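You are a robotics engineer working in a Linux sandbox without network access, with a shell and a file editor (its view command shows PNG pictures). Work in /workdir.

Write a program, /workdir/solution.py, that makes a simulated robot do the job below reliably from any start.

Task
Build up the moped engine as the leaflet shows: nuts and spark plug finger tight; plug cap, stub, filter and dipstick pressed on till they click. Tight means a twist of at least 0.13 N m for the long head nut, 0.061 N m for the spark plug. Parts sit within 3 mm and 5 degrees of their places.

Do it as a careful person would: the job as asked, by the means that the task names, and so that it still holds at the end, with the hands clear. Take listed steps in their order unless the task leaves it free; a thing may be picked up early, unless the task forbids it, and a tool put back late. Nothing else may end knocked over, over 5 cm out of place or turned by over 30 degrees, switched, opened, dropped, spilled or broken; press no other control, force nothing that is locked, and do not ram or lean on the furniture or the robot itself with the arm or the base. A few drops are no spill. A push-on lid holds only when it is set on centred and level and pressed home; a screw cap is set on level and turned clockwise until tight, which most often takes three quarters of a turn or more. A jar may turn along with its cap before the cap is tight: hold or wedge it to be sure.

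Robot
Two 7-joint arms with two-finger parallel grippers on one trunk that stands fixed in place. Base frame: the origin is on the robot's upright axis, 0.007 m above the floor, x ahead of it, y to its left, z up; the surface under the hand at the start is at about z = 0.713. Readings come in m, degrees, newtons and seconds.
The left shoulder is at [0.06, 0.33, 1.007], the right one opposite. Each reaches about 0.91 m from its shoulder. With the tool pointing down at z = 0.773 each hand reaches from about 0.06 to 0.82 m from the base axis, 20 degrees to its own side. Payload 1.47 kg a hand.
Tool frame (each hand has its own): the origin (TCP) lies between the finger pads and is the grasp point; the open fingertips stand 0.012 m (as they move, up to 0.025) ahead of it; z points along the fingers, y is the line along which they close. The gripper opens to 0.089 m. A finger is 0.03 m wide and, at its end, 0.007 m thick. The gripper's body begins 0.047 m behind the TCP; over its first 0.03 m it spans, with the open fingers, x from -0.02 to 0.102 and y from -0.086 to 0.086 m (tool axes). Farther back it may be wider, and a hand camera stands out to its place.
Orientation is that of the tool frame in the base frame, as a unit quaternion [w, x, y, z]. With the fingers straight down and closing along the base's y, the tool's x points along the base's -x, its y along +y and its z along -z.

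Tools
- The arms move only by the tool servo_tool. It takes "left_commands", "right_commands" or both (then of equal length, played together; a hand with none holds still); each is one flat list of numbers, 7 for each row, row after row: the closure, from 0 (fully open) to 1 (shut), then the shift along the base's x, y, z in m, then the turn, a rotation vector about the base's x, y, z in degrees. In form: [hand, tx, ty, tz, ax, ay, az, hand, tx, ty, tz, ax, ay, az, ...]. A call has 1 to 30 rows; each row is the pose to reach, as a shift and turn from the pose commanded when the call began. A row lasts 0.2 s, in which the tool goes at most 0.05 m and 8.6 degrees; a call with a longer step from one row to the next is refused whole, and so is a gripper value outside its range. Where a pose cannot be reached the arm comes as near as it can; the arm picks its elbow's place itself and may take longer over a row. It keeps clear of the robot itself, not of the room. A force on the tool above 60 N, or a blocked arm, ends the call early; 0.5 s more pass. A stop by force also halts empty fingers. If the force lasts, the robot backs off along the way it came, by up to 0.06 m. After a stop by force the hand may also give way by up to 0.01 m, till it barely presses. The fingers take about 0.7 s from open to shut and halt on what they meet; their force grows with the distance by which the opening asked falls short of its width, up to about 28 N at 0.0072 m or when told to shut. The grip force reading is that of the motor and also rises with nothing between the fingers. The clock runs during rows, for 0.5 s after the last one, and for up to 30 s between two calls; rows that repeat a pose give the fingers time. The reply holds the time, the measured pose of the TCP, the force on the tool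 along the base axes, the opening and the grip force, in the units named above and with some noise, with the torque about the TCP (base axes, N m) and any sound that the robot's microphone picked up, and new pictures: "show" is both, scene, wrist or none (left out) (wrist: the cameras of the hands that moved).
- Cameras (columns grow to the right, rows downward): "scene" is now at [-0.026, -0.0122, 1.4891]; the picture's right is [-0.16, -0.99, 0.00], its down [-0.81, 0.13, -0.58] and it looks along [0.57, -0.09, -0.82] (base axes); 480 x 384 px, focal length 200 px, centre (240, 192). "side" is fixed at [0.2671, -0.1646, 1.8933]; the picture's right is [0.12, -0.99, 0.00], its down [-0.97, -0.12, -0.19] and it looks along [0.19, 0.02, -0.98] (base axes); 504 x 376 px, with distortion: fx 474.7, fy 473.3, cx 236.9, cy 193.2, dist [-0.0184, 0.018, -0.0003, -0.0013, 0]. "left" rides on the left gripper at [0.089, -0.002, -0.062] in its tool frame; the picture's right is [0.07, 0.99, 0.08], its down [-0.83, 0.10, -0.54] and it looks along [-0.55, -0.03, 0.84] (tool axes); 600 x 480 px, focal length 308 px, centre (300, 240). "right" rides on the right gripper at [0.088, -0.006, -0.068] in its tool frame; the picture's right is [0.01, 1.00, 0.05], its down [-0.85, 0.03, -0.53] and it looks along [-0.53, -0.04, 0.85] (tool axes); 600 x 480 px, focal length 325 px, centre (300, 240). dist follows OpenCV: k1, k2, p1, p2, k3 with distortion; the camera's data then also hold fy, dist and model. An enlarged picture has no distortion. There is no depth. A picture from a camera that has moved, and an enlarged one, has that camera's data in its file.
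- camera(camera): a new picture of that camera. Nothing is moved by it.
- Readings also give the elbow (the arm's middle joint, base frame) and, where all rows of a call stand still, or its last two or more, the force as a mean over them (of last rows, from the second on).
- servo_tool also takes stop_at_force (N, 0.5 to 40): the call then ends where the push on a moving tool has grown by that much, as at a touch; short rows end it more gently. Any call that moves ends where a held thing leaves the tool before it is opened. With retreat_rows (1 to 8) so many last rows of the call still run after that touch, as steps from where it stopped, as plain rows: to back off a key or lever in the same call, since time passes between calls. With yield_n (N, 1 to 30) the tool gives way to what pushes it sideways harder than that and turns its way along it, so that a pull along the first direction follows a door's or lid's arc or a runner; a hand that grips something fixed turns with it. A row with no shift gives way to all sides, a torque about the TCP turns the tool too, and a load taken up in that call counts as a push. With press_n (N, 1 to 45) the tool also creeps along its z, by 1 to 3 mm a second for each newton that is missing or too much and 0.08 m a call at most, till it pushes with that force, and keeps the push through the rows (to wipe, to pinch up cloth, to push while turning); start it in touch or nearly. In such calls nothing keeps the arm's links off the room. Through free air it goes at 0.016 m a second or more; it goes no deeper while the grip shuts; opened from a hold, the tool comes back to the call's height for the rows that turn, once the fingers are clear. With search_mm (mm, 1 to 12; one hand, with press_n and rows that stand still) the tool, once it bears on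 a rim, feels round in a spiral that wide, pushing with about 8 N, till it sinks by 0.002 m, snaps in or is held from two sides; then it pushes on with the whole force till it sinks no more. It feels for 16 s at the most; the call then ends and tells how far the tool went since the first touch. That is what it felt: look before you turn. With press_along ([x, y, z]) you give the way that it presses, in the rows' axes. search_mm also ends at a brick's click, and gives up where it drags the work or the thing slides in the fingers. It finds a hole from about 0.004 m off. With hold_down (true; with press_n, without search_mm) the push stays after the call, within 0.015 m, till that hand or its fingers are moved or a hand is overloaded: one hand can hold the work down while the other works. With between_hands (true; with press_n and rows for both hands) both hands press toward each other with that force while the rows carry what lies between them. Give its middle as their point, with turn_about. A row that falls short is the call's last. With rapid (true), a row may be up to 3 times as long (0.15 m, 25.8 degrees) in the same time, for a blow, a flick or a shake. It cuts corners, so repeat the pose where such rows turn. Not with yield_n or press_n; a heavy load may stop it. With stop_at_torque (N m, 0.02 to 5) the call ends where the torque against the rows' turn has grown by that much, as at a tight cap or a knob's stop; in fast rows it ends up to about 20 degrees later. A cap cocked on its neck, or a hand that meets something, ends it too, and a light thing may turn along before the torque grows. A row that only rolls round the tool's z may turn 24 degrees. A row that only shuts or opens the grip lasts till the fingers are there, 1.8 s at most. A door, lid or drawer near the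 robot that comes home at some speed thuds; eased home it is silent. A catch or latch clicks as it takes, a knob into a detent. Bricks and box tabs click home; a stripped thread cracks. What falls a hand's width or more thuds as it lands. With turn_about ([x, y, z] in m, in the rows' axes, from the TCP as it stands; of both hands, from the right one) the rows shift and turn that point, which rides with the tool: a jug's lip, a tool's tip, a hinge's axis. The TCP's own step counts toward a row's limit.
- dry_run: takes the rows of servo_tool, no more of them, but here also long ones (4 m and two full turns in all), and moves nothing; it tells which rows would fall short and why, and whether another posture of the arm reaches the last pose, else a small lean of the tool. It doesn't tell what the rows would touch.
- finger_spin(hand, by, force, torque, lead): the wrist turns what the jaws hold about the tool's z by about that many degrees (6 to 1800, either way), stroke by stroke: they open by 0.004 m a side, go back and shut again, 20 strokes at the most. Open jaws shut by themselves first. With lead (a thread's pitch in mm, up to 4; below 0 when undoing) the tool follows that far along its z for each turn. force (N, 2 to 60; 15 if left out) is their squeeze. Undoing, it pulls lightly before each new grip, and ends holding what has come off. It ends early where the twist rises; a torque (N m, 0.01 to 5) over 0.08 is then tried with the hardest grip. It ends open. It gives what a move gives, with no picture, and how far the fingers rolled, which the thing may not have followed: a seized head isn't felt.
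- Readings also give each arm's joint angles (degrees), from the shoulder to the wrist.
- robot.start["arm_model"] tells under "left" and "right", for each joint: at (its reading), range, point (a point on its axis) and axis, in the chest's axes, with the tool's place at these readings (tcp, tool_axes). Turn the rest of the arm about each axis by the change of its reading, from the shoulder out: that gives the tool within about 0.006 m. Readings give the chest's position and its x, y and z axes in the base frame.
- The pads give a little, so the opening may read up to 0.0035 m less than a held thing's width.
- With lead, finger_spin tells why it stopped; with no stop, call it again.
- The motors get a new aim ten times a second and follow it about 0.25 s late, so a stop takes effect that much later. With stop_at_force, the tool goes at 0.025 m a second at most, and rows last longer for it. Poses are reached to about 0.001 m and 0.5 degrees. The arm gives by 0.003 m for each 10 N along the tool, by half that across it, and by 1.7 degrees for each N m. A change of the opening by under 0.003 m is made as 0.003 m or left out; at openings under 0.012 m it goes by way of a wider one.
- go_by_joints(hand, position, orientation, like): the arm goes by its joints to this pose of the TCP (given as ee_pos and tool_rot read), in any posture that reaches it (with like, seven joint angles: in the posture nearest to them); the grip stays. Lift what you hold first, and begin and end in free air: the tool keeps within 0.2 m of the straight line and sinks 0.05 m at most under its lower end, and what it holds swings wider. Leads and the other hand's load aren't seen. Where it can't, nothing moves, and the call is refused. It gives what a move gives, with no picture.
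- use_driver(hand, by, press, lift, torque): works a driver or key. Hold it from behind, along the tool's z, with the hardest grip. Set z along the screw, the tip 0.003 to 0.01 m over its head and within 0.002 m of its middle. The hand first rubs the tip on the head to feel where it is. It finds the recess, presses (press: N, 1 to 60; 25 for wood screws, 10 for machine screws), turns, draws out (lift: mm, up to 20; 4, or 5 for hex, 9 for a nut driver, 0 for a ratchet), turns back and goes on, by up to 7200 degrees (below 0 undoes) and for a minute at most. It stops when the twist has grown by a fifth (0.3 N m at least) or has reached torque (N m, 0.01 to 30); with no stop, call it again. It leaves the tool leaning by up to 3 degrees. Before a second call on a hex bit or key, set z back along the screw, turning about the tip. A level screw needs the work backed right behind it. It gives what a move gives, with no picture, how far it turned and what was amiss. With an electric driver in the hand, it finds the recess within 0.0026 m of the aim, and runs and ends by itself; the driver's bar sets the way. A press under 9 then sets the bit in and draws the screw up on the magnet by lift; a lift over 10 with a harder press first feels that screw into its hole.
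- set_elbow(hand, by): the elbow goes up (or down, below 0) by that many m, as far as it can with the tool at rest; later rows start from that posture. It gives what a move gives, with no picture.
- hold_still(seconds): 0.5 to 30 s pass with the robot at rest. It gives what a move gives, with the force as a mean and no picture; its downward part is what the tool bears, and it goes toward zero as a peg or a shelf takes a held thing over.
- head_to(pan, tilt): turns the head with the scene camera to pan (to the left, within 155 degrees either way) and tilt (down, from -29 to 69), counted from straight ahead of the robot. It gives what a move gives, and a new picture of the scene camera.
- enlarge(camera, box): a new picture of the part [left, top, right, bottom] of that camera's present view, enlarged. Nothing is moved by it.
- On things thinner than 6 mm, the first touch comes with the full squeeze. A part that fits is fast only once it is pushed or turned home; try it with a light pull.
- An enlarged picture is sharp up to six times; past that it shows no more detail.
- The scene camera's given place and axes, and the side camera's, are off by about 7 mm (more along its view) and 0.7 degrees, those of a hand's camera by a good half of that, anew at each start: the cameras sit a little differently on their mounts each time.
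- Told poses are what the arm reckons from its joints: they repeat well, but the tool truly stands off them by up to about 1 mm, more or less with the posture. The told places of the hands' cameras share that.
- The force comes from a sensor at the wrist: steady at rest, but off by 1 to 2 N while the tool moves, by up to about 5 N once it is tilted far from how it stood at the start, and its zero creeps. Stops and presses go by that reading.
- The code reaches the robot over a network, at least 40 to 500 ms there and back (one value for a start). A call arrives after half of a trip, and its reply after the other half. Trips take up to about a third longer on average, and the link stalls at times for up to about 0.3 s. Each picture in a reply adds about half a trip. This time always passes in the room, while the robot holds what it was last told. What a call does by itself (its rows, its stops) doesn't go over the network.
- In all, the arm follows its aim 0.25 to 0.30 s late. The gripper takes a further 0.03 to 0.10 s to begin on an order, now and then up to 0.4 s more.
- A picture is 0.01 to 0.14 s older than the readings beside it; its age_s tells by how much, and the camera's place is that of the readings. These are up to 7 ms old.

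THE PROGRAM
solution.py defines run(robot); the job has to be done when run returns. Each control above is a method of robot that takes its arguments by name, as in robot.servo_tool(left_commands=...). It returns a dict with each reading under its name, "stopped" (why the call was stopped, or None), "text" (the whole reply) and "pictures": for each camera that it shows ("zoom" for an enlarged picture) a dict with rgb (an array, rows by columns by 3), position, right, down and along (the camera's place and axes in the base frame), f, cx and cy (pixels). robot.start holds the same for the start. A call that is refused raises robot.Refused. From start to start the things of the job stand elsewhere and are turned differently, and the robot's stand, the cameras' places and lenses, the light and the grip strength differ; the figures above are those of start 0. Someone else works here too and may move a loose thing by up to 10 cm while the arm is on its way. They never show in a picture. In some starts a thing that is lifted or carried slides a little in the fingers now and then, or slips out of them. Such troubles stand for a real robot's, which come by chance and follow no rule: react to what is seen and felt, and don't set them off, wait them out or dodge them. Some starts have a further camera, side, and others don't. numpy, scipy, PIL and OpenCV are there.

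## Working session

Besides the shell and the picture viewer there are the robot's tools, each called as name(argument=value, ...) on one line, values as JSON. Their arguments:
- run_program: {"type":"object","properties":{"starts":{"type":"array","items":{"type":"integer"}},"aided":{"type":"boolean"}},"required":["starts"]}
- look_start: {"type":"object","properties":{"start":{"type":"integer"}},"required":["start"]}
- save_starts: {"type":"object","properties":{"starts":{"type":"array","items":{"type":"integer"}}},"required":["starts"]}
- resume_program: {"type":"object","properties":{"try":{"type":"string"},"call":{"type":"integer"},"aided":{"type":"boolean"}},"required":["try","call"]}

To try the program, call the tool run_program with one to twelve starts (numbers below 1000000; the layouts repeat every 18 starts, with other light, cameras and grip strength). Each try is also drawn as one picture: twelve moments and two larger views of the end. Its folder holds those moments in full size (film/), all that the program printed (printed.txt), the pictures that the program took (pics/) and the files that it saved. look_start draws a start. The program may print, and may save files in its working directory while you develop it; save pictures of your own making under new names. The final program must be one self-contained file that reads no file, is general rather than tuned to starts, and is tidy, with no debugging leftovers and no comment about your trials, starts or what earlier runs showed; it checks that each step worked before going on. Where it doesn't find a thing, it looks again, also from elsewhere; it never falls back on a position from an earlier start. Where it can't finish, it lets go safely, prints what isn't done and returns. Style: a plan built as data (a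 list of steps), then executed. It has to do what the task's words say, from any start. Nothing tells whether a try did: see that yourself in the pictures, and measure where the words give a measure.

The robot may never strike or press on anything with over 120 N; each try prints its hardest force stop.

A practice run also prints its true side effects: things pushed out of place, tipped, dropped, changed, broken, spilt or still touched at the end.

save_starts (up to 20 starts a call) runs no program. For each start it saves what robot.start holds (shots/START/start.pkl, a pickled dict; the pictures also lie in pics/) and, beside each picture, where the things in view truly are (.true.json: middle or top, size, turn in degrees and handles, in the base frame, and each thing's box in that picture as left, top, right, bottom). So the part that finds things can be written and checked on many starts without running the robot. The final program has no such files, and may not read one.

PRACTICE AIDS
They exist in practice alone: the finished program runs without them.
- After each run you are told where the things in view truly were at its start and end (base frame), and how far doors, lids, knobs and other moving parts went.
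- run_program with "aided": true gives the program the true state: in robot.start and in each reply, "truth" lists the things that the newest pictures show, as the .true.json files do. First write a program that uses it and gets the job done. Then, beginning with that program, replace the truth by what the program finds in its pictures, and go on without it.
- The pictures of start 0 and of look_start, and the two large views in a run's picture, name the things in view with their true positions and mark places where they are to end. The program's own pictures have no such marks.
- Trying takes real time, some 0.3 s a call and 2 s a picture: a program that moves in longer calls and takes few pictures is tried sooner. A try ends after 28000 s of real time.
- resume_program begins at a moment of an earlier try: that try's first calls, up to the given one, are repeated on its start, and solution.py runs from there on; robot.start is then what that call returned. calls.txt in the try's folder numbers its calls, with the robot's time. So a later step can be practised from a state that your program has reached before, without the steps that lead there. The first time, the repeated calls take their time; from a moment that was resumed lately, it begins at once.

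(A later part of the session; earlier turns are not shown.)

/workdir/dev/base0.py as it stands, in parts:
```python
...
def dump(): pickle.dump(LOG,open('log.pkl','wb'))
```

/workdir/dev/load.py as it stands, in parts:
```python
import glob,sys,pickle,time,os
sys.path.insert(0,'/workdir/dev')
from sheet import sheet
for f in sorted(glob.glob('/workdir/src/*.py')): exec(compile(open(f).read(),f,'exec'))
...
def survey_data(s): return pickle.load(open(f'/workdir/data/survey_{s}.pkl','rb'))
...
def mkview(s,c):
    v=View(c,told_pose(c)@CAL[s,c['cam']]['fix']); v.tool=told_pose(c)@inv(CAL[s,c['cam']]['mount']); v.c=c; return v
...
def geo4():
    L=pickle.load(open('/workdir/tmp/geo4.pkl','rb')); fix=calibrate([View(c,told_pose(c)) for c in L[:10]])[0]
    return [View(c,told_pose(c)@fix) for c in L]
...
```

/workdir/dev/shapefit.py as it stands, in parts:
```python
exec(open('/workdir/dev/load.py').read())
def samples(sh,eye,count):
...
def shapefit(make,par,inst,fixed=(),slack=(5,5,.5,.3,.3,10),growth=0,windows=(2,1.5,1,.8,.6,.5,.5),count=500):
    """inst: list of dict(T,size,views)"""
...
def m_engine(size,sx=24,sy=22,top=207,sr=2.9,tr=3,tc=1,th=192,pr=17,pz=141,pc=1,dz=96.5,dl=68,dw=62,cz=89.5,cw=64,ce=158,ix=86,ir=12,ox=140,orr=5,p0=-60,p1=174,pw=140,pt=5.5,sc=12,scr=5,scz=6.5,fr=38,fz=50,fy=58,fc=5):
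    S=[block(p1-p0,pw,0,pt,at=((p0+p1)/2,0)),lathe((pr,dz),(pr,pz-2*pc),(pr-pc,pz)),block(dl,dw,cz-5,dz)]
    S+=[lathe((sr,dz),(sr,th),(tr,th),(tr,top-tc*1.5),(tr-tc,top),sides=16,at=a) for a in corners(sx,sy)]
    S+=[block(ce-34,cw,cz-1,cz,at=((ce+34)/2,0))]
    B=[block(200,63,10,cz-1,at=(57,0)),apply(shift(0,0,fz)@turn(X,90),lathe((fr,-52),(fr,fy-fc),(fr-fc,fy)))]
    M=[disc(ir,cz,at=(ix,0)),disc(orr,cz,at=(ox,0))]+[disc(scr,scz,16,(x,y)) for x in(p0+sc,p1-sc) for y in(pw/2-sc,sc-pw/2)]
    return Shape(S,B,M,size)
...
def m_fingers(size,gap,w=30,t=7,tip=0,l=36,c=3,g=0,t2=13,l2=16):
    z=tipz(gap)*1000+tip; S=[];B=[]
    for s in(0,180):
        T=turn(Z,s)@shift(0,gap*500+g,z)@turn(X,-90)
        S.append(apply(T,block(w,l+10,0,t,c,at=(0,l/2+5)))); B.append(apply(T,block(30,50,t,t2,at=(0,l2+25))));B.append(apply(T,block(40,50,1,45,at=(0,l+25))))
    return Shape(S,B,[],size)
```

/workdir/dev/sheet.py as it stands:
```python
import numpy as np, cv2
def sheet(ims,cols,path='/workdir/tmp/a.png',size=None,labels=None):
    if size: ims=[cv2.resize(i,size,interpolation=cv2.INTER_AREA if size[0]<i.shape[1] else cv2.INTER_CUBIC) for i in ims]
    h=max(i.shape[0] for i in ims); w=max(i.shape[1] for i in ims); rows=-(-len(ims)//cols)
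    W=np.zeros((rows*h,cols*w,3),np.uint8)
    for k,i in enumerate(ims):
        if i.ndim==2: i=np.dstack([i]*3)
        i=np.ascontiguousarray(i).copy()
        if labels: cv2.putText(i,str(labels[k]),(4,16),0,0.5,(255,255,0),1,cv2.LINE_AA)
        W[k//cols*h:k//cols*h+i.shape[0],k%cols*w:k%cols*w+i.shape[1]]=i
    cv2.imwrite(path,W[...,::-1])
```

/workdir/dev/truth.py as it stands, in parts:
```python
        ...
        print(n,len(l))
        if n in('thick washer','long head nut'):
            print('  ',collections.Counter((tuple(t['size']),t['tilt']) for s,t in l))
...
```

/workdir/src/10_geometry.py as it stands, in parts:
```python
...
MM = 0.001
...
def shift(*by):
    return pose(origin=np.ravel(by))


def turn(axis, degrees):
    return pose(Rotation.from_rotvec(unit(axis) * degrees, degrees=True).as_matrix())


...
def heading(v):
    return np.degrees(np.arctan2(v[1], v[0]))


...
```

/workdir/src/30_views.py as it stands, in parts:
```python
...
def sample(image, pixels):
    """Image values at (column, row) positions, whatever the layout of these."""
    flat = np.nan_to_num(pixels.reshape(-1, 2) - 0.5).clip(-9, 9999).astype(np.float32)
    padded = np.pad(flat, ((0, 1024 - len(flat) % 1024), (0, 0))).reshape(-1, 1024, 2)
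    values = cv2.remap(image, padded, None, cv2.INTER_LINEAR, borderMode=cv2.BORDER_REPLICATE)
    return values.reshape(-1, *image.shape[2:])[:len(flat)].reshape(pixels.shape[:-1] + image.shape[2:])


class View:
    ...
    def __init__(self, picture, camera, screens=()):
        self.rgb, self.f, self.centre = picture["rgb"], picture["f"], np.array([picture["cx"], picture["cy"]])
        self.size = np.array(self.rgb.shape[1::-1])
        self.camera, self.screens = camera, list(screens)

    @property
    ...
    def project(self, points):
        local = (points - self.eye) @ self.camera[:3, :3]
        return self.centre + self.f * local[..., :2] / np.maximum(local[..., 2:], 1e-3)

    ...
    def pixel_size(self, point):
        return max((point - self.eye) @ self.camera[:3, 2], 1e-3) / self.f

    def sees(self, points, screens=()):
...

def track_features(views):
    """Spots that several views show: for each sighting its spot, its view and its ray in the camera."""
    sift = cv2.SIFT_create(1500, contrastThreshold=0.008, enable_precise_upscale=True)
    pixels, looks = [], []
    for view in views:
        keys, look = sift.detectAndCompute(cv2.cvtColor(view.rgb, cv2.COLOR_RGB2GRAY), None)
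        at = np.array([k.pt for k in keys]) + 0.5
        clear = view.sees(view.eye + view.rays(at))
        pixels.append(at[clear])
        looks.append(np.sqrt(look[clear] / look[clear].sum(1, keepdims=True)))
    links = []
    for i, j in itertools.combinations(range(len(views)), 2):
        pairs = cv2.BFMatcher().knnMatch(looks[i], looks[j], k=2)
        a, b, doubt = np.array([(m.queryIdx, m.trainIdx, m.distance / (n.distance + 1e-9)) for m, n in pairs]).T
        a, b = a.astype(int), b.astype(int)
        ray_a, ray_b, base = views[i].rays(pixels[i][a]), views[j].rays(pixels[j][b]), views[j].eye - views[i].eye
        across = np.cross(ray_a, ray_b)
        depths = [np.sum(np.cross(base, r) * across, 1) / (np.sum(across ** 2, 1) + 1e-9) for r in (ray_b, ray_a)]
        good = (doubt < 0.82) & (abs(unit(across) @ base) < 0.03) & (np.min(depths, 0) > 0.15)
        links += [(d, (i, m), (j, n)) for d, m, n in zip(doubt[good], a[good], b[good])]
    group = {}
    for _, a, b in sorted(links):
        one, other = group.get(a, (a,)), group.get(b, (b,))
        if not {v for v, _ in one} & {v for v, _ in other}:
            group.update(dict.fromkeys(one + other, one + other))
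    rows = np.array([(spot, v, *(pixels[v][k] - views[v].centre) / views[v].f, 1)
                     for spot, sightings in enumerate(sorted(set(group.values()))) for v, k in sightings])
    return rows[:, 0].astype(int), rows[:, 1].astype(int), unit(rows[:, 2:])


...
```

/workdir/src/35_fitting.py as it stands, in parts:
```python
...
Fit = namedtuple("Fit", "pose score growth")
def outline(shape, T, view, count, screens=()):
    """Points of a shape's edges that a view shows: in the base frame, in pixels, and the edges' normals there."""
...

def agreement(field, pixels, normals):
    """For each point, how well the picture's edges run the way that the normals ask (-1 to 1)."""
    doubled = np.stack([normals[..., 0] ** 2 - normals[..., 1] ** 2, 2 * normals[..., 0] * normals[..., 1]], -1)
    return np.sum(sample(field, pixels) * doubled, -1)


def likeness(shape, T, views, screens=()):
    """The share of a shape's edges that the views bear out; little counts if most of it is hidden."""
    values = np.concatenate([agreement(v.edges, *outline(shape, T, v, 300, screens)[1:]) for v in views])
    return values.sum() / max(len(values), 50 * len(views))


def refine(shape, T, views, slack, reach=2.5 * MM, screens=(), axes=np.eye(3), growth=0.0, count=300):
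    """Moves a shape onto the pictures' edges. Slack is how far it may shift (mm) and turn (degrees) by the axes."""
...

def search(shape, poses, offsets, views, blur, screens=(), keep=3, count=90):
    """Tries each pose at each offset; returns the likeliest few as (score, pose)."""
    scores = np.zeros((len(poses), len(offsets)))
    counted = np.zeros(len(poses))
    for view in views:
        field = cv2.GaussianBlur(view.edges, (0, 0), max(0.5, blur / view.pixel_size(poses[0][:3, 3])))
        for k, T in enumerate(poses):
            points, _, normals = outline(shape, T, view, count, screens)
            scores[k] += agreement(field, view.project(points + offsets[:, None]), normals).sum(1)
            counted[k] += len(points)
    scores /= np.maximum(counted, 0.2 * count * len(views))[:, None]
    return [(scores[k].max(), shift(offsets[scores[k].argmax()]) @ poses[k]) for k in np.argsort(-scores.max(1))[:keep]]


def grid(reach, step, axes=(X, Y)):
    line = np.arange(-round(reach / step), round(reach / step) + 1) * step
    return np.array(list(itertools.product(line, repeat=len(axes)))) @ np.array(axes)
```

View /workdir/runs/010_start34/film.png

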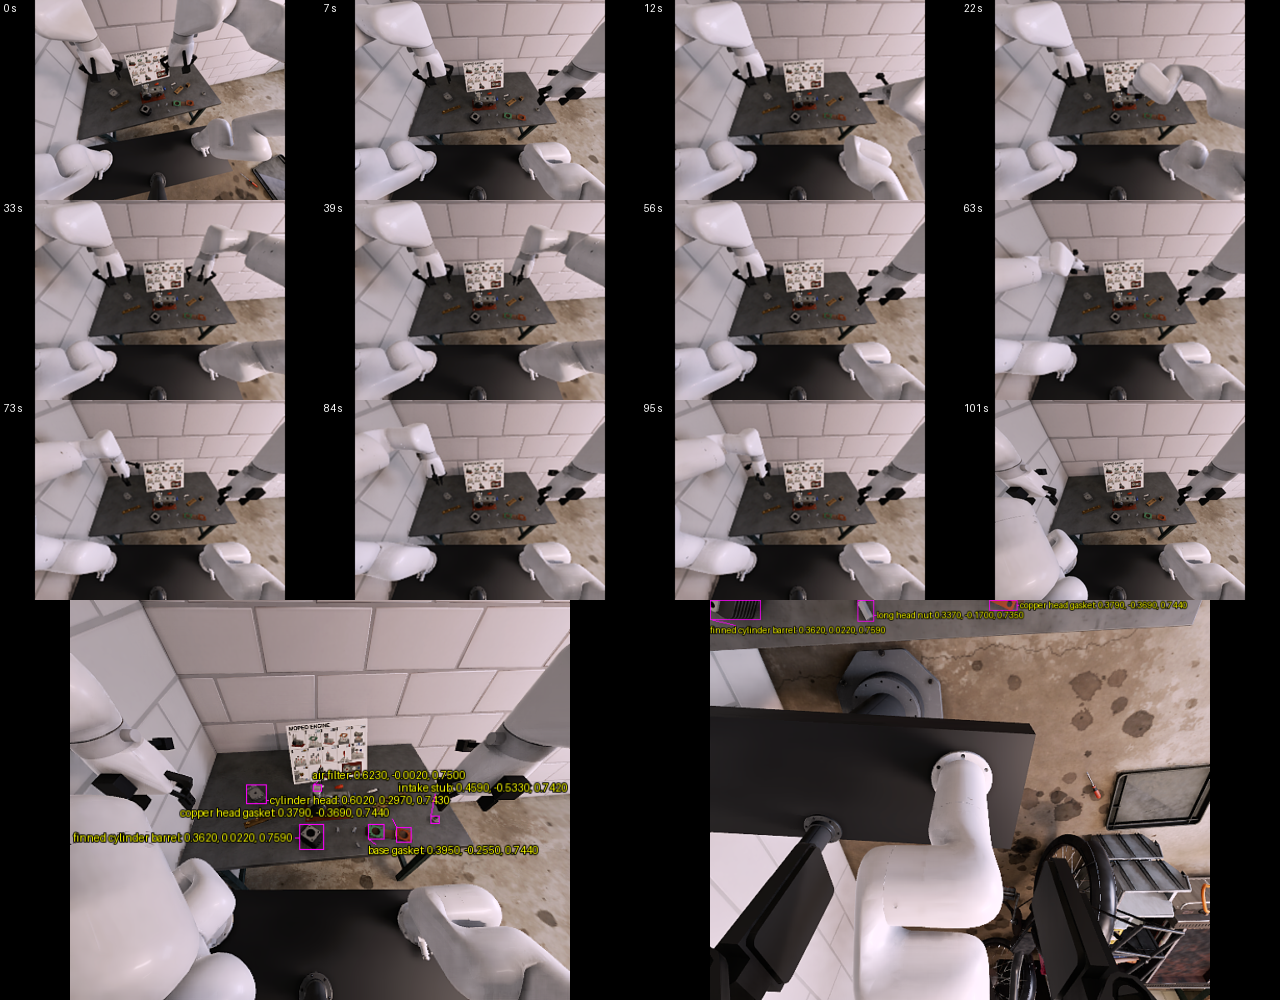

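```bash
cd /workdir && cat > /tmp/a.py <<'E'
exec(open('/workdir/dev/shapefit.py').read())
par,_=pickle.load(open('tmp/eng4.pkl','rb'))
par.update(sx=24,sy=22,ix=86,ox=140,ir=12,pr=17.5,pc=.5,dz=98,cz=90,pw=140,p0=-60,p1=175.5)
out={}; ims=[]
for s in range(18,36):
    d=survey_data(s); z=[t['foot_top_z'][0] for t in d['truth'] if t['name']=='cylinder head'][0]
    V=[mkview(s,c) for c in d['log'] if c['tag']=='survey']
    for v in V: v.screens=[(m_fingers(MM,v.c['gap']),v.tool)]
    gx,gy=np.mgrid[0.3:0.8:0.004,-0.35:0.45:0.004]; P=np.c_[gx.ravel(),gy.ravel(),np.full(gx.size,z+.005)]
    a=0;n=0
    for v in V:
        ok=v.sees(P); 
        if ok.sum()<500: continue
        t=sample(v.tones,v.project(P)); t-=np.median(t[ok],0); a=a+ok*((t[:,1]>0.4)&(t[:,2]<0.6*t[:,1])); n=n+ok
    r=(a/(n+1)).reshape(gx.shape); ims.append((r*255).astype('u1')[::-1,::-1])
    m=ndimage.binary_opening(r>0.3); lab,k=ndimage.label(m); big=np.argmax(ndimage.sum(r**2,lab,range(1,k+1)))+1
    c=P[(lab==big).ravel()].mean(0)
    t0=time.time()
    W=sorted(V,key=lambda v:-v.sees(c+grid(0.1,0.05)+Z*.08).sum())[:6]
    best=[]
    for sc in(0.96,1.03):
        sh=m_engine(sc*MM,**par)
        best+=[(a,sc,T) for a,T in search(sh,[shift(c[0]+.03,c[1],z)@turn(Z,y)@shift(-.07,0,0) for y in range(-110,-69,4)],grid(0.06,0.004),W,2*MM,keep=1,count=150)]
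    a,sc,T=max(best,key=lambda b:b[0])
    for reach in(6,2.5):
        f=refine(m_engine(sc*MM,**par),T,W,(5,5,3,0,0,3),reach*MM,growth=0.03,count=600); T=f.pose; sc*=f.growth
    print(s,round(a,2),round(f.score,2),round(sc,4),T[:3,3],round(heading(T[:3,0]),1),z,round(time.time()-t0,1),[t['size'] for t in d['truth'] if 'barrel' in t['name']])
    out[s]=(T,sc)
pickle.dump(out,open('data/engine.pkl','wb'))
sheet(ims,6)
E
time python /tmp/a.py
```

```text
18 0.1 0.1 1.0376 [ 0.3901 -0.1422  0.713 ] -92.6 0.713 1.5 [[0.1, 0.063, 0.069]]
19 0.08 0.09 1.0407 [0.572  0.1078 0.7121] -89.3 0.715 1.5 [[0.1, 0.063, 0.069]]
20 0.12 0.14 1.0463 [0.621  0.045  0.7247] -95.2 0.724 1.5 [[0.097, 0.061, 0.067]]
21 0.35 0.68 1.0102 [0.4682 0.2255 0.7149] -88.3 0.714 1.5 [[0.097, 0.061, 0.067]]
22 0.39 0.7 0.9363 [0.5937 0.1044 0.7185] -84.0 0.719 1.3 [[0.09, 0.056, 0.062]]
23 0.51 0.71 0.9443 [0.4892 0.1666 0.7167] -86.3 0.717 1.5 [[0.091, 0.057, 0.062]]
24 0.5 0.75 1.0252 [0.5027 0.1276 0.7132] -91.6 0.714 1.4 [[0.098, 0.062, 0.068]]
25 0.13 0.16 1.0328 [0.5693 0.0062 0.727 ] -86.1 0.729 1.5 [[0.099, 0.062, 0.068]]
26 0.41 0.72 1.0221 [0.5374 0.1311 0.7238] -88.2 0.723 1.5 [[0.098, 0.061, 0.068]]Traceback (most recent call last):
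  File "/tmp/a.py", line 16, in <module>
    m=ndimage.binary_opening(r>0.3); lab,k=ndimage.label(m); big=np.argmax(ndimage.sum(r**2,lab,range(1,k+1)))+1
                                                                 ~~~~~~~~~^^^^^^^^^^^^^^^^^^^^^^^^^^^^^^^^^^^^
    return _wrapfunc(a, 'argmax', axis=axis, out=out, **kwds)
    return bound(*args, **kwds)
ValueError: attempt to get argmax of an empty sequence

real	0m16.869s
user	0m24.350s
sys	0m0.718s
```

View /workdir/tmp/a.png

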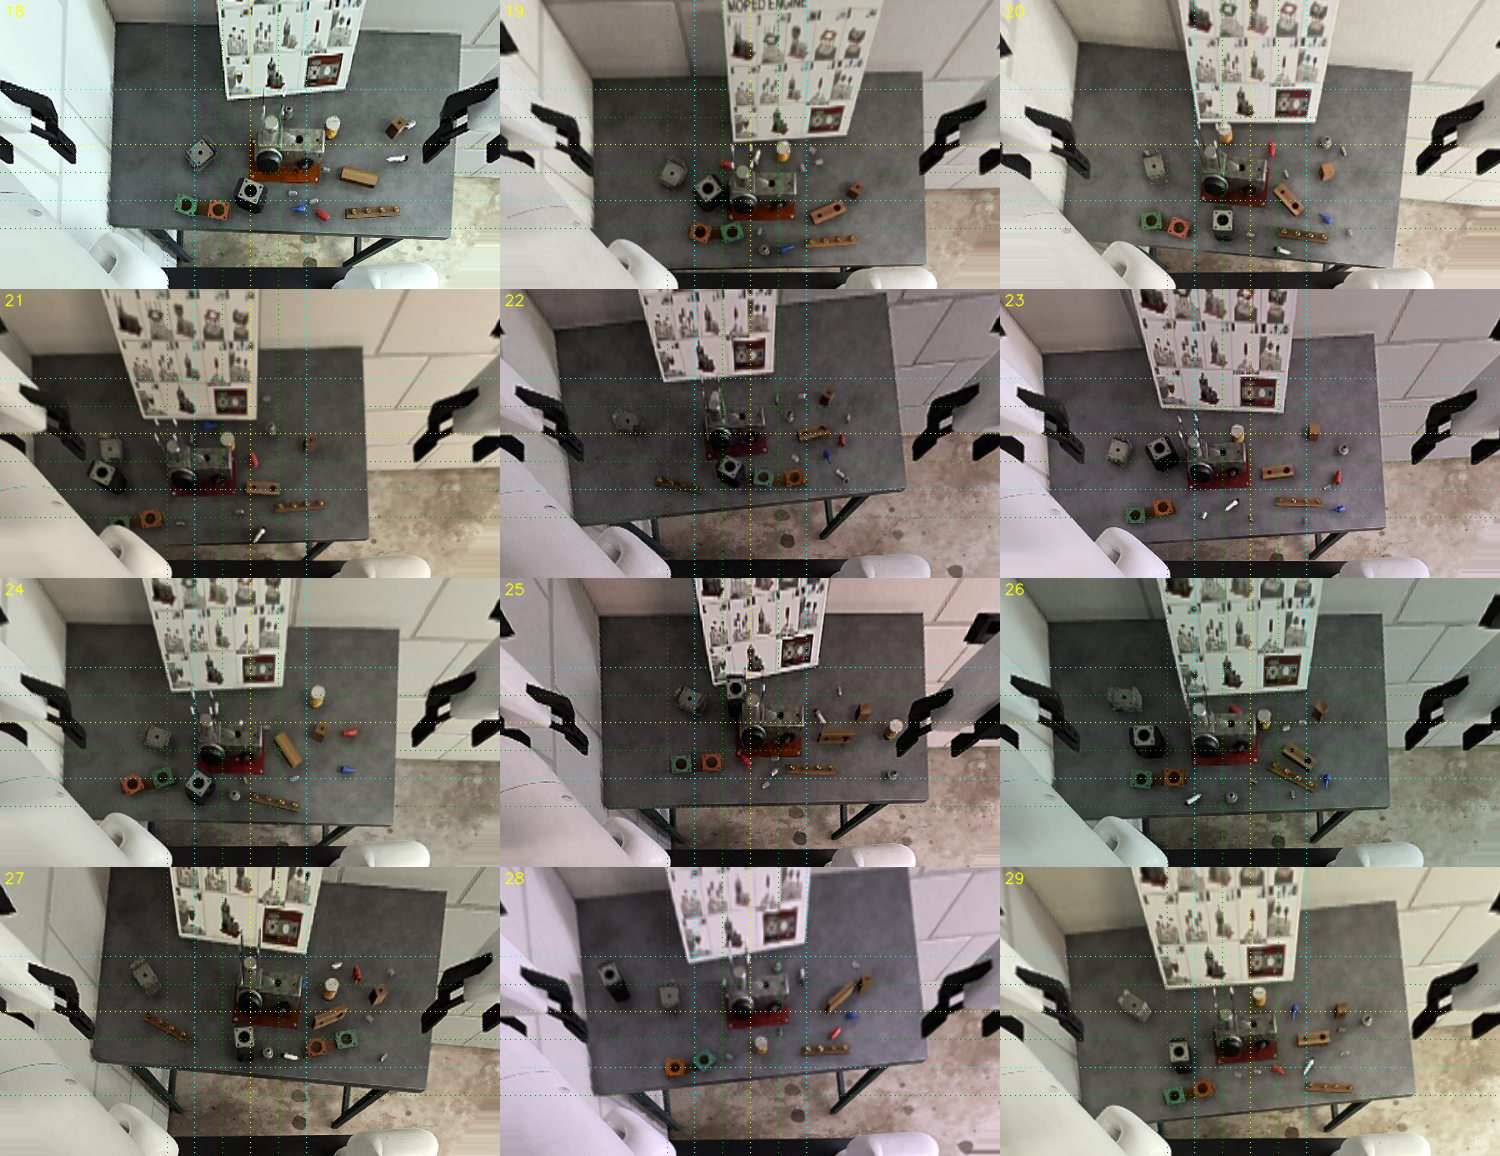

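```bash
cd /workdir && python - <<'E'
s=open('src/35_fitting.py').read()
a=s.index('def agreement'); b=s.index('def likeness')
s=s[:a]+'''def doubled(normals):
    return np.c_[normals[:, 0] ** 2 - normals[:, 1] ** 2, 2 * normals[:, 0] * normals[:, 1]]


def agreement(view, pixels, normals):
    """For each point, how well the picture's edges run the way that the normals ask (-1 to 1)."""
    return np.sum(sample(view.edges, pixels) * doubled(normals), 1)


'''+s[b:]
s=s.replace('agreement(v.edges,','agreement(v,')
a=s.index('def search'); b=s.index('def grid')
s=s[:a]+'''def search(shape, poses, offsets, views, blur, screens=(), count=90):
    """Tries each pose at each offset; returns the poses at their best offsets as fits, the likeliest first."""
    scores, counted = np.zeros((len(poses), len(offsets))), np.zeros(len(poses))
    for view in views:
        field = view.blurred_edges(blur / view.pixel_size(poses[0][:3, 3]))
        (cx, cy), f = view.centre - 0.5, view.f
        lens = view.camera[:3, :3] @ [[f, 0, 0], [0, f, 0], [cx, cy, 1]]
        moves = (offsets @ lens).T.astype(np.float32)
        for k, T in enumerate(poses):
            points, _, normals = outline(shape, T, view, count, screens)
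            if len(points):
                u, v, w = (m[:, None] + p for m, p in zip(moves, ((points - view.eye) @ lens).T.astype(np.float32)))
                found = cv2.remap(field, u / w, v / w, cv2.INTER_NEAREST).reshape(len(offsets), -1)
                scores[k] += found @ doubled(normals).ravel().astype(np.float32)
                counted[k] += len(points)
    scores /= np.maximum(counted, 0.2 * count * len(views))[:, None]
    return [Fit(shift(offsets[scores[k].argmax()]) @ poses[k], scores[k].max(), 1) for k in np.argsort(-scores.max(1))]


'''+s[b:]
open('src/35_fitting.py','w').write(s)
s=open('src/30_views.py').read()
s=s.replace('''        self.camera, self.screens = camera, list(screens)
''','''        self.camera, self.screens, self.blurs = camera, list(screens), {}
''')
s=s.replace('''

def track_features''','''
    def blurred_edges(self, pixels):
        level = round(2 * np.log2(np.clip(pixels, 0.5, 30)))
        if level not in self.blurs:
            self.blurs[level] = cv2.GaussianBlur(self.edges, (0, 0), 2 ** (level / 2))
        return self.blurs[level]


def track_features''')
open('src/30_views.py','w').write(s)
s=open('dev/load.py').read()
s=s.replace("import glob,sys,pickle,time,os\n","import glob,sys,pickle,time,os\nos.environ['OPENBLAS_NUM_THREADS']=os.environ['OMP_NUM_THREADS']='1'\n")
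open('dev/load.py','w').write(s)
E
cat > /tmp/a.py <<'E'
exec(open('/workdir/dev/shapefit.py').read())
par,_=pickle.load(open('tmp/eng4.pkl','rb'))
par.update(sx=24,sy=22,ix=86,ox=140,ir=12,pr=17.5,pc=.5,dz=98,cz=90,pw=140,p0=-60,p1=175.5)
out={}; ims=[]
for s in range(18,36):
    d=survey_data(s); z=[t['foot_top_z'][0] for t in d['truth'] if t['name']=='cylinder head'][0]
    V=[mkview(s,c) for c in d['log'] if c['tag']=='survey']
    for v in V: v.screens=[(m_fingers(MM,v.c['gap']),v.tool)]
    t0=time.time(); best=[]
    vs=lambda c:sorted(V,key=lambda v:-v.sees(c+grid(0.1,0.05)+Z*.08).sum())
    for c in grid(0.16,0.16)+(0.52,0.1,z):
      W=vs(c-.05*Y)[:4]
      for sc in(0.965,1.03):
        sh=m_engine(sc*MM,**par)
        best+=[(f.score,sc,f.pose) for f in search(sh,[shift(c)@turn(Z,y) for y in range(-110,-69,5)],grid(0.08,0.005),W,2.5*MM,count=150)[:1]]
    best.sort(key=lambda b:-b[0]); a,sc,T=best[0]; W=vs(T[:3,3]-.05*Y)[:8]
    for reach in(6,2.5):
        f=refine(m_engine(sc*MM,**par),T,W,(5,5,3,0,0,3),reach*MM,growth=0.03,count=600); T=f.pose; sc*=f.growth
    print(s,np.round([b[0] for b in best[:5]],2),round(f.score,2),round(sc,4),T[:3,3],round(heading(T[:3,0]),1),z,round(time.time()-t0,1),[t['size'] for t in d['truth'] if 'barrel' in t['name']])
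    out[s]=(T,sc)
pickle.dump(out,open('data/engine.pkl','wb'))
E
time python /tmp/a.py
```

```text
18 [0.4  0.24 0.13 0.12 0.12] 0.73 1.0406 [ 0.5391 -0.0606  0.7134] -92.3 0.713 2.1 [[0.1, 0.063, 0.069]]
19 [0.4  0.28 0.25 0.25 0.15] 0.7 1.0397 [0.4271 0.033  0.716 ] -89.0 0.715 1.8 [[0.1, 0.063, 0.069]]
20 [0.38 0.3  0.17 0.12 0.12] 0.71 1.0099 [0.4829 0.1162 0.725 ] -96.0 0.724 1.6 [[0.097, 0.061, 0.067]]
21 [0.34 0.24 0.14 0.13 0.13] 0.68 1.0112 [0.4682 0.2254 0.7148] -88.3 0.714 1.8 [[0.097, 0.061, 0.067]]
22 [0.35 0.21 0.21 0.16 0.12] 0.7 0.9367 [0.5937 0.1045 0.7184] -84.0 0.719 1.8 [[0.09, 0.056, 0.062]]
23 [0.37 0.23 0.21 0.2  0.12] 0.71 0.9436 [0.4893 0.1668 0.7167] -86.3 0.717 1.9 [[0.091, 0.057, 0.062]]
24 [0.45 0.32 0.18 0.15 0.14] 0.75 1.0249 [0.5028 0.1275 0.7134] -91.6 0.714 1.8 [[0.098, 0.062, 0.068]]
25 [0.32 0.22 0.13 0.11 0.1 ] 0.68 1.0254 [ 0.5761 -0.0265  0.7289] -88.8 0.729 1.8 [[0.099, 0.062, 0.068]]
26 [0.4  0.25 0.15 0.14 0.11] 0.71 1.022 [0.5373 0.1311 0.7238] -88.2 0.723 1.7 [[0.098, 0.061, 0.068]]
27 [0.31 0.3  0.2  0.19 0.1 ] 0.72 0.9985 [0.6318 0.008  0.7247] -96.4 0.725 1.8 [[0.096, 0.06, 0.066]]
28 [0.33 0.2  0.19 0.13 0.11] 0.55 0.951 [0.6287 0.0308 0.7211] -84.7 0.719 1.7 [[0.09, 0.056, 0.062]]
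29 [0.42 0.26 0.17 0.15 0.14] 0.72 0.9546 [0.5016 0.0669 0.7186] -84.6 0.719 1.9 [[0.092, 0.057, 0.063]]
30 [0.42 0.27 0.19 0.15 0.14] 0.69 0.9429 [0.4892 0.0724 0.7151] -96.4 0.716 1.9 [[0.091, 0.057, 0.062]]
31 [0.4  0.27 0.16 0.12 0.11] 0.67 0.9653 [0.5514 0.0582 0.7168] -84.6 0.718 1.8 [[0.093, 0.058, 0.064]]
32 [0.37 0.28 0.17 0.16 0.14] 0.67 1.0053 [0.5453 0.0488 0.7126] -86.4 0.711 1.7 [[0.097, 0.06, 0.067]]
33 [0.41 0.29 0.18 0.13 0.11] 0.72 1.0141 [ 0.4984 -0.0329  0.7138] -93.7 0.713 1.7 [[0.098, 0.061, 0.067]]
34 [0.38 0.21 0.2  0.19 0.18] 0.7 0.9292 [ 0.5204 -0.0022  0.7276] -84.9 0.729 1.6 [[0.089, 0.056, 0.061]]
35 [0.39 0.23 0.2  0.2  0.17] 0.7 1.0542 [ 0.4443 -0.0136  0.7222] -89.8 0.722 1.7 [[0.101, 0.063, 0.07]]
real	0m33.093s
user	0m35.157s
sys	0m2.052s
```

```bash
cd /workdir && cat > /tmp/a.py <<'E'
exec(open('/workdir/dev/shapefit.py').read())
par,_=pickle.load(open('tmp/eng4.pkl','rb'))
par.update(sx=24,sy=22,ix=86,ox=140,ir=12,pr=17.5,pc=.5,dz=98,cz=90,pw=140,p0=-60,p1=175.5)
E=pickle.load(open('data/engine.pkl','rb')); inst=[]
for s in (18,20,22,24,26,27,29,33,34):
    d=survey_data(s); z=[t['foot_top_z'][0] for t in d['truth'] if t['name']=='cylinder head'][0]
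    V=[mkview(s,c) for c in d['log'] if c['tag']=='survey']
    for v in V: v.screens=[(m_fingers(MM,v.c['gap']),v.tool)]
    T,sc=E[s]; W=sorted(V,key=lambda v:-v.sees(T[:3,3]-.05*Y+grid(0.1,0.05)+Z*.08).sum())[:9]
    inst.append(dict(T=T,size=sc,views=W,z=z,ts=[t['size'] for t in d['truth'] if 'barrel' in t['name']]))
shapefit(m_engine,par,inst,fixed=('fr','fz','fy','fc','th','tc','pc','ox','cz'),slack=(5,5,3,.3,.3,10),growth=.02,count=900,windows=(2,1.5,1,1))
for I in inst: print(round(I['size'],4),round(I['T'][2,3]-I['z'],4),np.round(np.array([96,60,66])*I['size'],1),I['ts'])
V=geo4()
sheet([v.rgb[60:420,100:500] for v in V[14:28]],4,labels=list(range(14,28)))
E
time python /tmp/a.py
```

```text
{'sx': 24.01, 'sy': 22.05, 'top': 208.04, 'sr': 2.51, 'tr': 2.92, 'tc': 1.0, 'th': 192.0, 'pr': 17.79, 'pz': 143.41, 'pc': 0.5, 'dz': 99.06, 'dl': 68.69, 'dw': 61.57, 'cz': 90.0, 'cw': 65.23, 'ce': 155.66, 'ix': 86.24, 'ir': 11.58, 'ox': 140.0, 'orr': 3.99, 'p0': -60.35, 'p1': 175.56, 'pw': 140.68, 'pt': 3.54, 'sc': 12.33, 'scr': 4.92, 'scz': 5.96, 'fr': 38.0, 'fz': 50.0, 'fy': 58.0, 'fc': 5.0}
1.0394 0.0002 [99.8 62.4 68.6] [[0.1, 0.063, 0.069]]
1.0085 0.0008 [96.8 60.5 66.6] [[0.097, 0.061, 0.067]]
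0.9352 -0.0005 [89.8 56.1 61.7] [[0.09, 0.056, 0.062]]
1.0234 -0.0005 [98.2 61.4 67.5] [[0.098, 0.062, 0.068]]
1.0203 0.0008 [97.9 61.2 67.3] [[0.098, 0.061, 0.068]]
0.9967 -0.0003 [95.7 59.8 65.8] [[0.096, 0.06, 0.066]]
0.9532 -0.0005 [91.5 57.2 62.9] [[0.092, 0.057, 0.063]]
1.0124 0.0008 [97.2 60.7 66.8] [[0.098, 0.061, 0.067]]
0.9269 -0.0014 [89.  55.6 61.2] [[0.089, 0.056, 0.061]]
real	0m7.905s
user	0m8.023s
sys	0m0.875s
```

View /workdir/tmp/a.png

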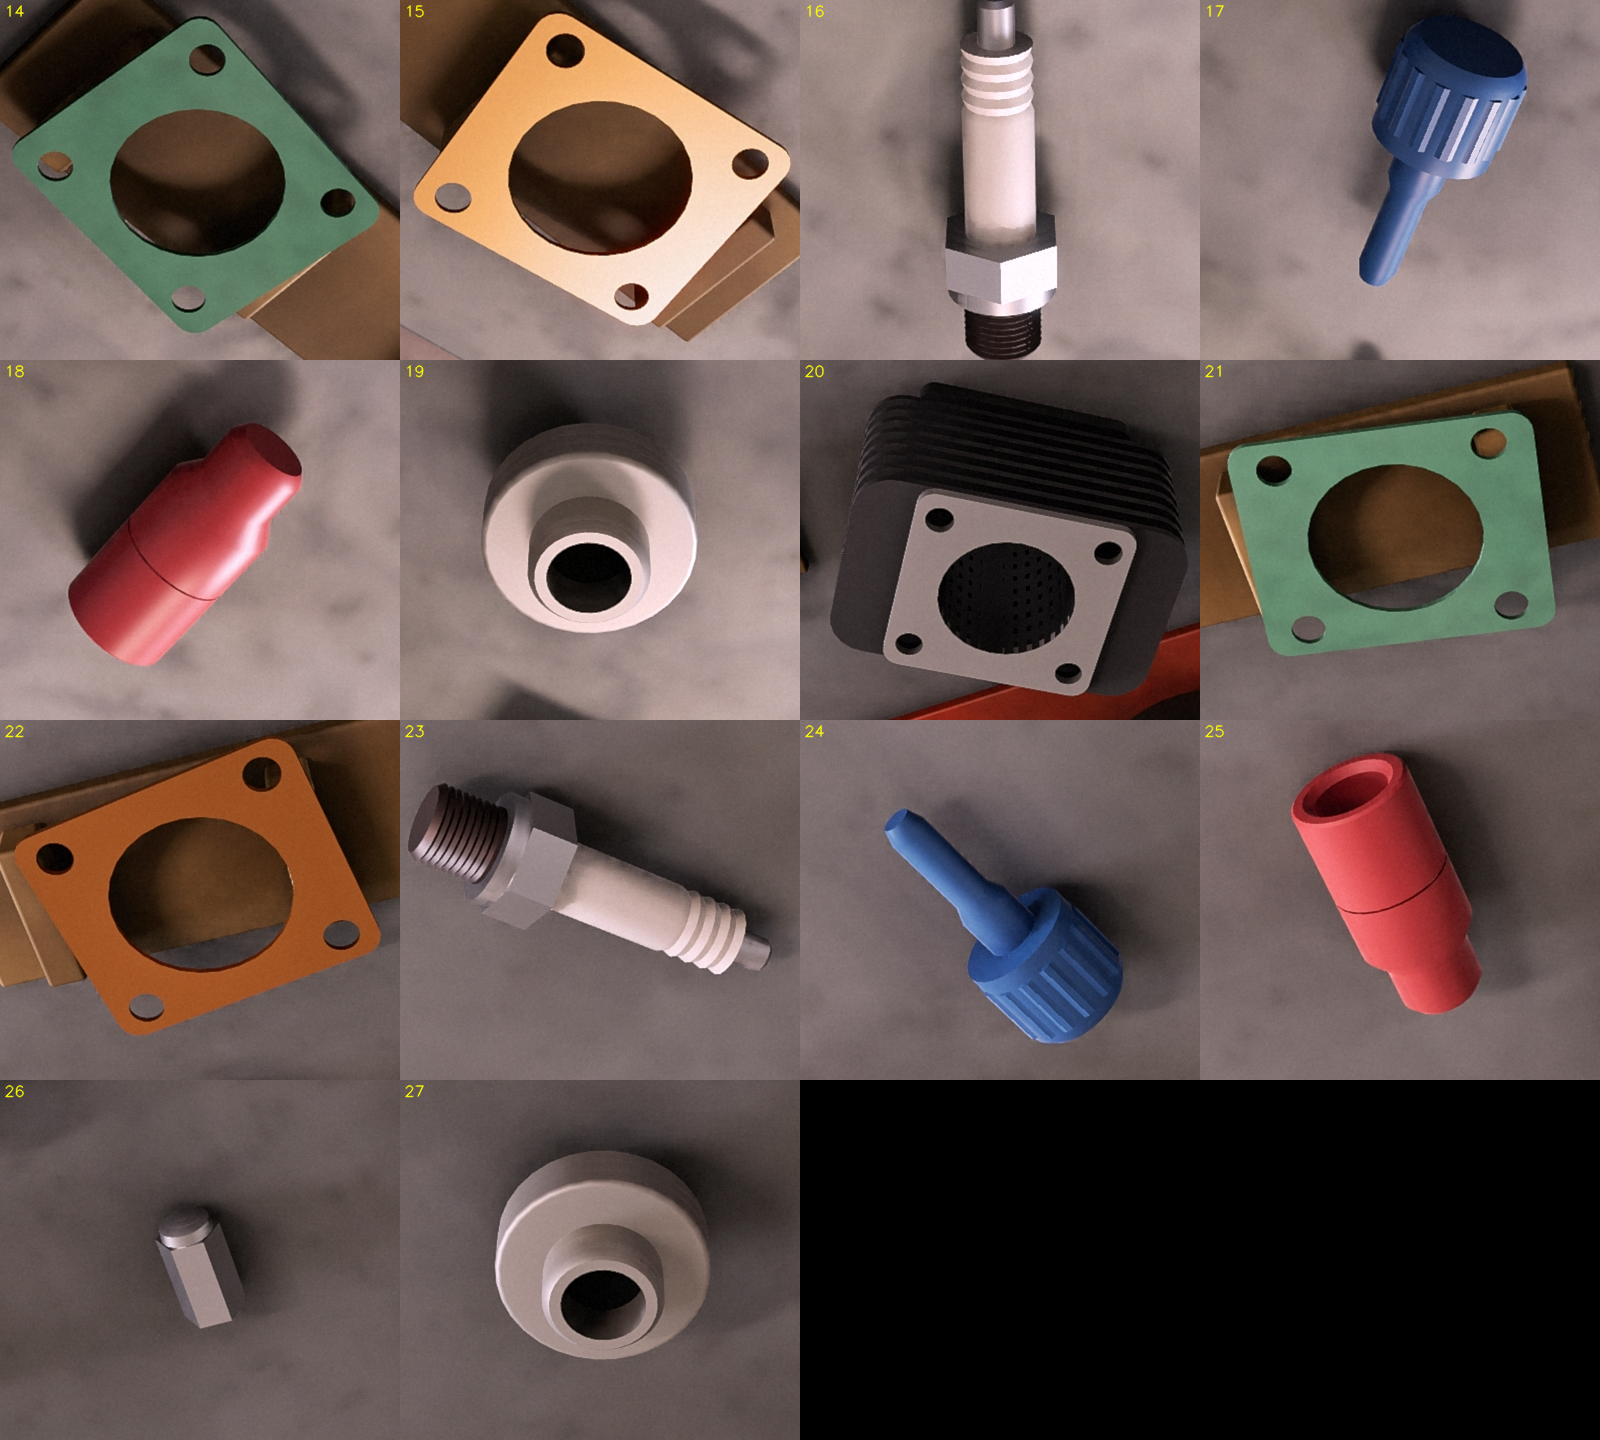

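```bash
cd /workdir && cat > /tmp/a.py <<'E'
exec(open('/workdir/dev/shapefit.py').read())
E=pickle.load(open('data/engine.pkl','rb'))
import collections
by=collections.defaultdict(list)
for s in range(18,36):
    d=survey_data(s)
    for t in d['truth']:
        L=[c for c in d['log'] if c.get('thing') and c['thing']['name']==t['name'] and norm(np.subtract(c['thing']['centre'],t['centre']))<0.005]
        if L: by[t['name']].append(dict(s=s,t=t,L=L,size=E[s][1] if s!=28 else .94,z=E[s][0][2,3]))
for k,v in by.items():
    print(k,len(v),collections.Counter(i['t']['tilt'] for i in v),np.round(np.mean([np.array(i['t']['size'])/i['size'] for i in v],0)*1000,2), np.round(np.mean([(np.array(i['t']['foot_top_z'])-i['z'])/i['size'] for i in v],0)*1000,2),np.round(np.mean([(i['t']['centre'][2]-i['z'])/i['size'] for i in v],0)*1000,2)); pickle.dump(v,open('data/zoom_'+k.replace(' ','_')+'.pkl','wb'))
ims=[c['rgb'] for i in by['cylinder head'][:3] for c in i['L'][:2]][:4]+[c['rgb'][120:360,150:450] for i in by['thick washer'][1:9:4] for c in i['L'][:2]]+[c['rgb'] for i in by['air filter'][:1]+by['intake stub'][:1] for c in i['L'][:2]]
sheet(ims,4,size=(400,320))
E
time python /tmp/a.py
```

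```text
base gasket 18 Counter({0: 18}) [68.2  58.02  1.55] [15.69 17.13] 16.46
finned cylinder barrel 17 Counter({0: 17}) [96.17 60.17 66.19] [-0.07 66.07] 33.02
copper head gasket 17 Counter({0: 17}) [64.15 58.    1.53] [15.78 17.19] 16.54
cylinder head 18 Counter({0: 18}) [95.53 60.14 32.03] [-0.14 31.78] 15.87
thick washer 70 Counter({0: 70}) [15.69 15.69  4.04] [15.88 19.8 ] 17.84
long head nut 67 Counter({90: 67}) [12.92 14.88 26.59] [-0.16 12.79] 6.48
spark plug 18 Counter({95: 17, 0: 1}) [21.66 18.99 66.18] [-4.09 23.92] 9.89
spark plug cap 18 Counter({90: 18}) [20.43 20.43 44.07] [-0.14 20.24] 10.0
intake stub 17 Counter({0: 17}) [36.11 36.11 28.93] [ 0.08 29.07] 14.63
air filter 18 Counter({0: 18}) [44.07 44.07 46.02] [-0.19 45.83] 22.82
oil dipstick 4 Counter({90: 4}) [20.98 20.98 49.2 ] [-0.32 20.66] 10.41
dipstick block 1 Counter({90: 1}) [34.66 34.66 35.65] [-1.02 34.63] 16.8
drilled wooden block 2 Counter({0: 2}) [114.48  39.83  16.92] [ 0.13 17.04] 8.59
gasket rest 2 Counter({0: 2}) [184.73  38.67  15.78] [-0.18 15.59] 7.95
real	0m1.995s
user	0m0.662s
sys	0m1.287s
```

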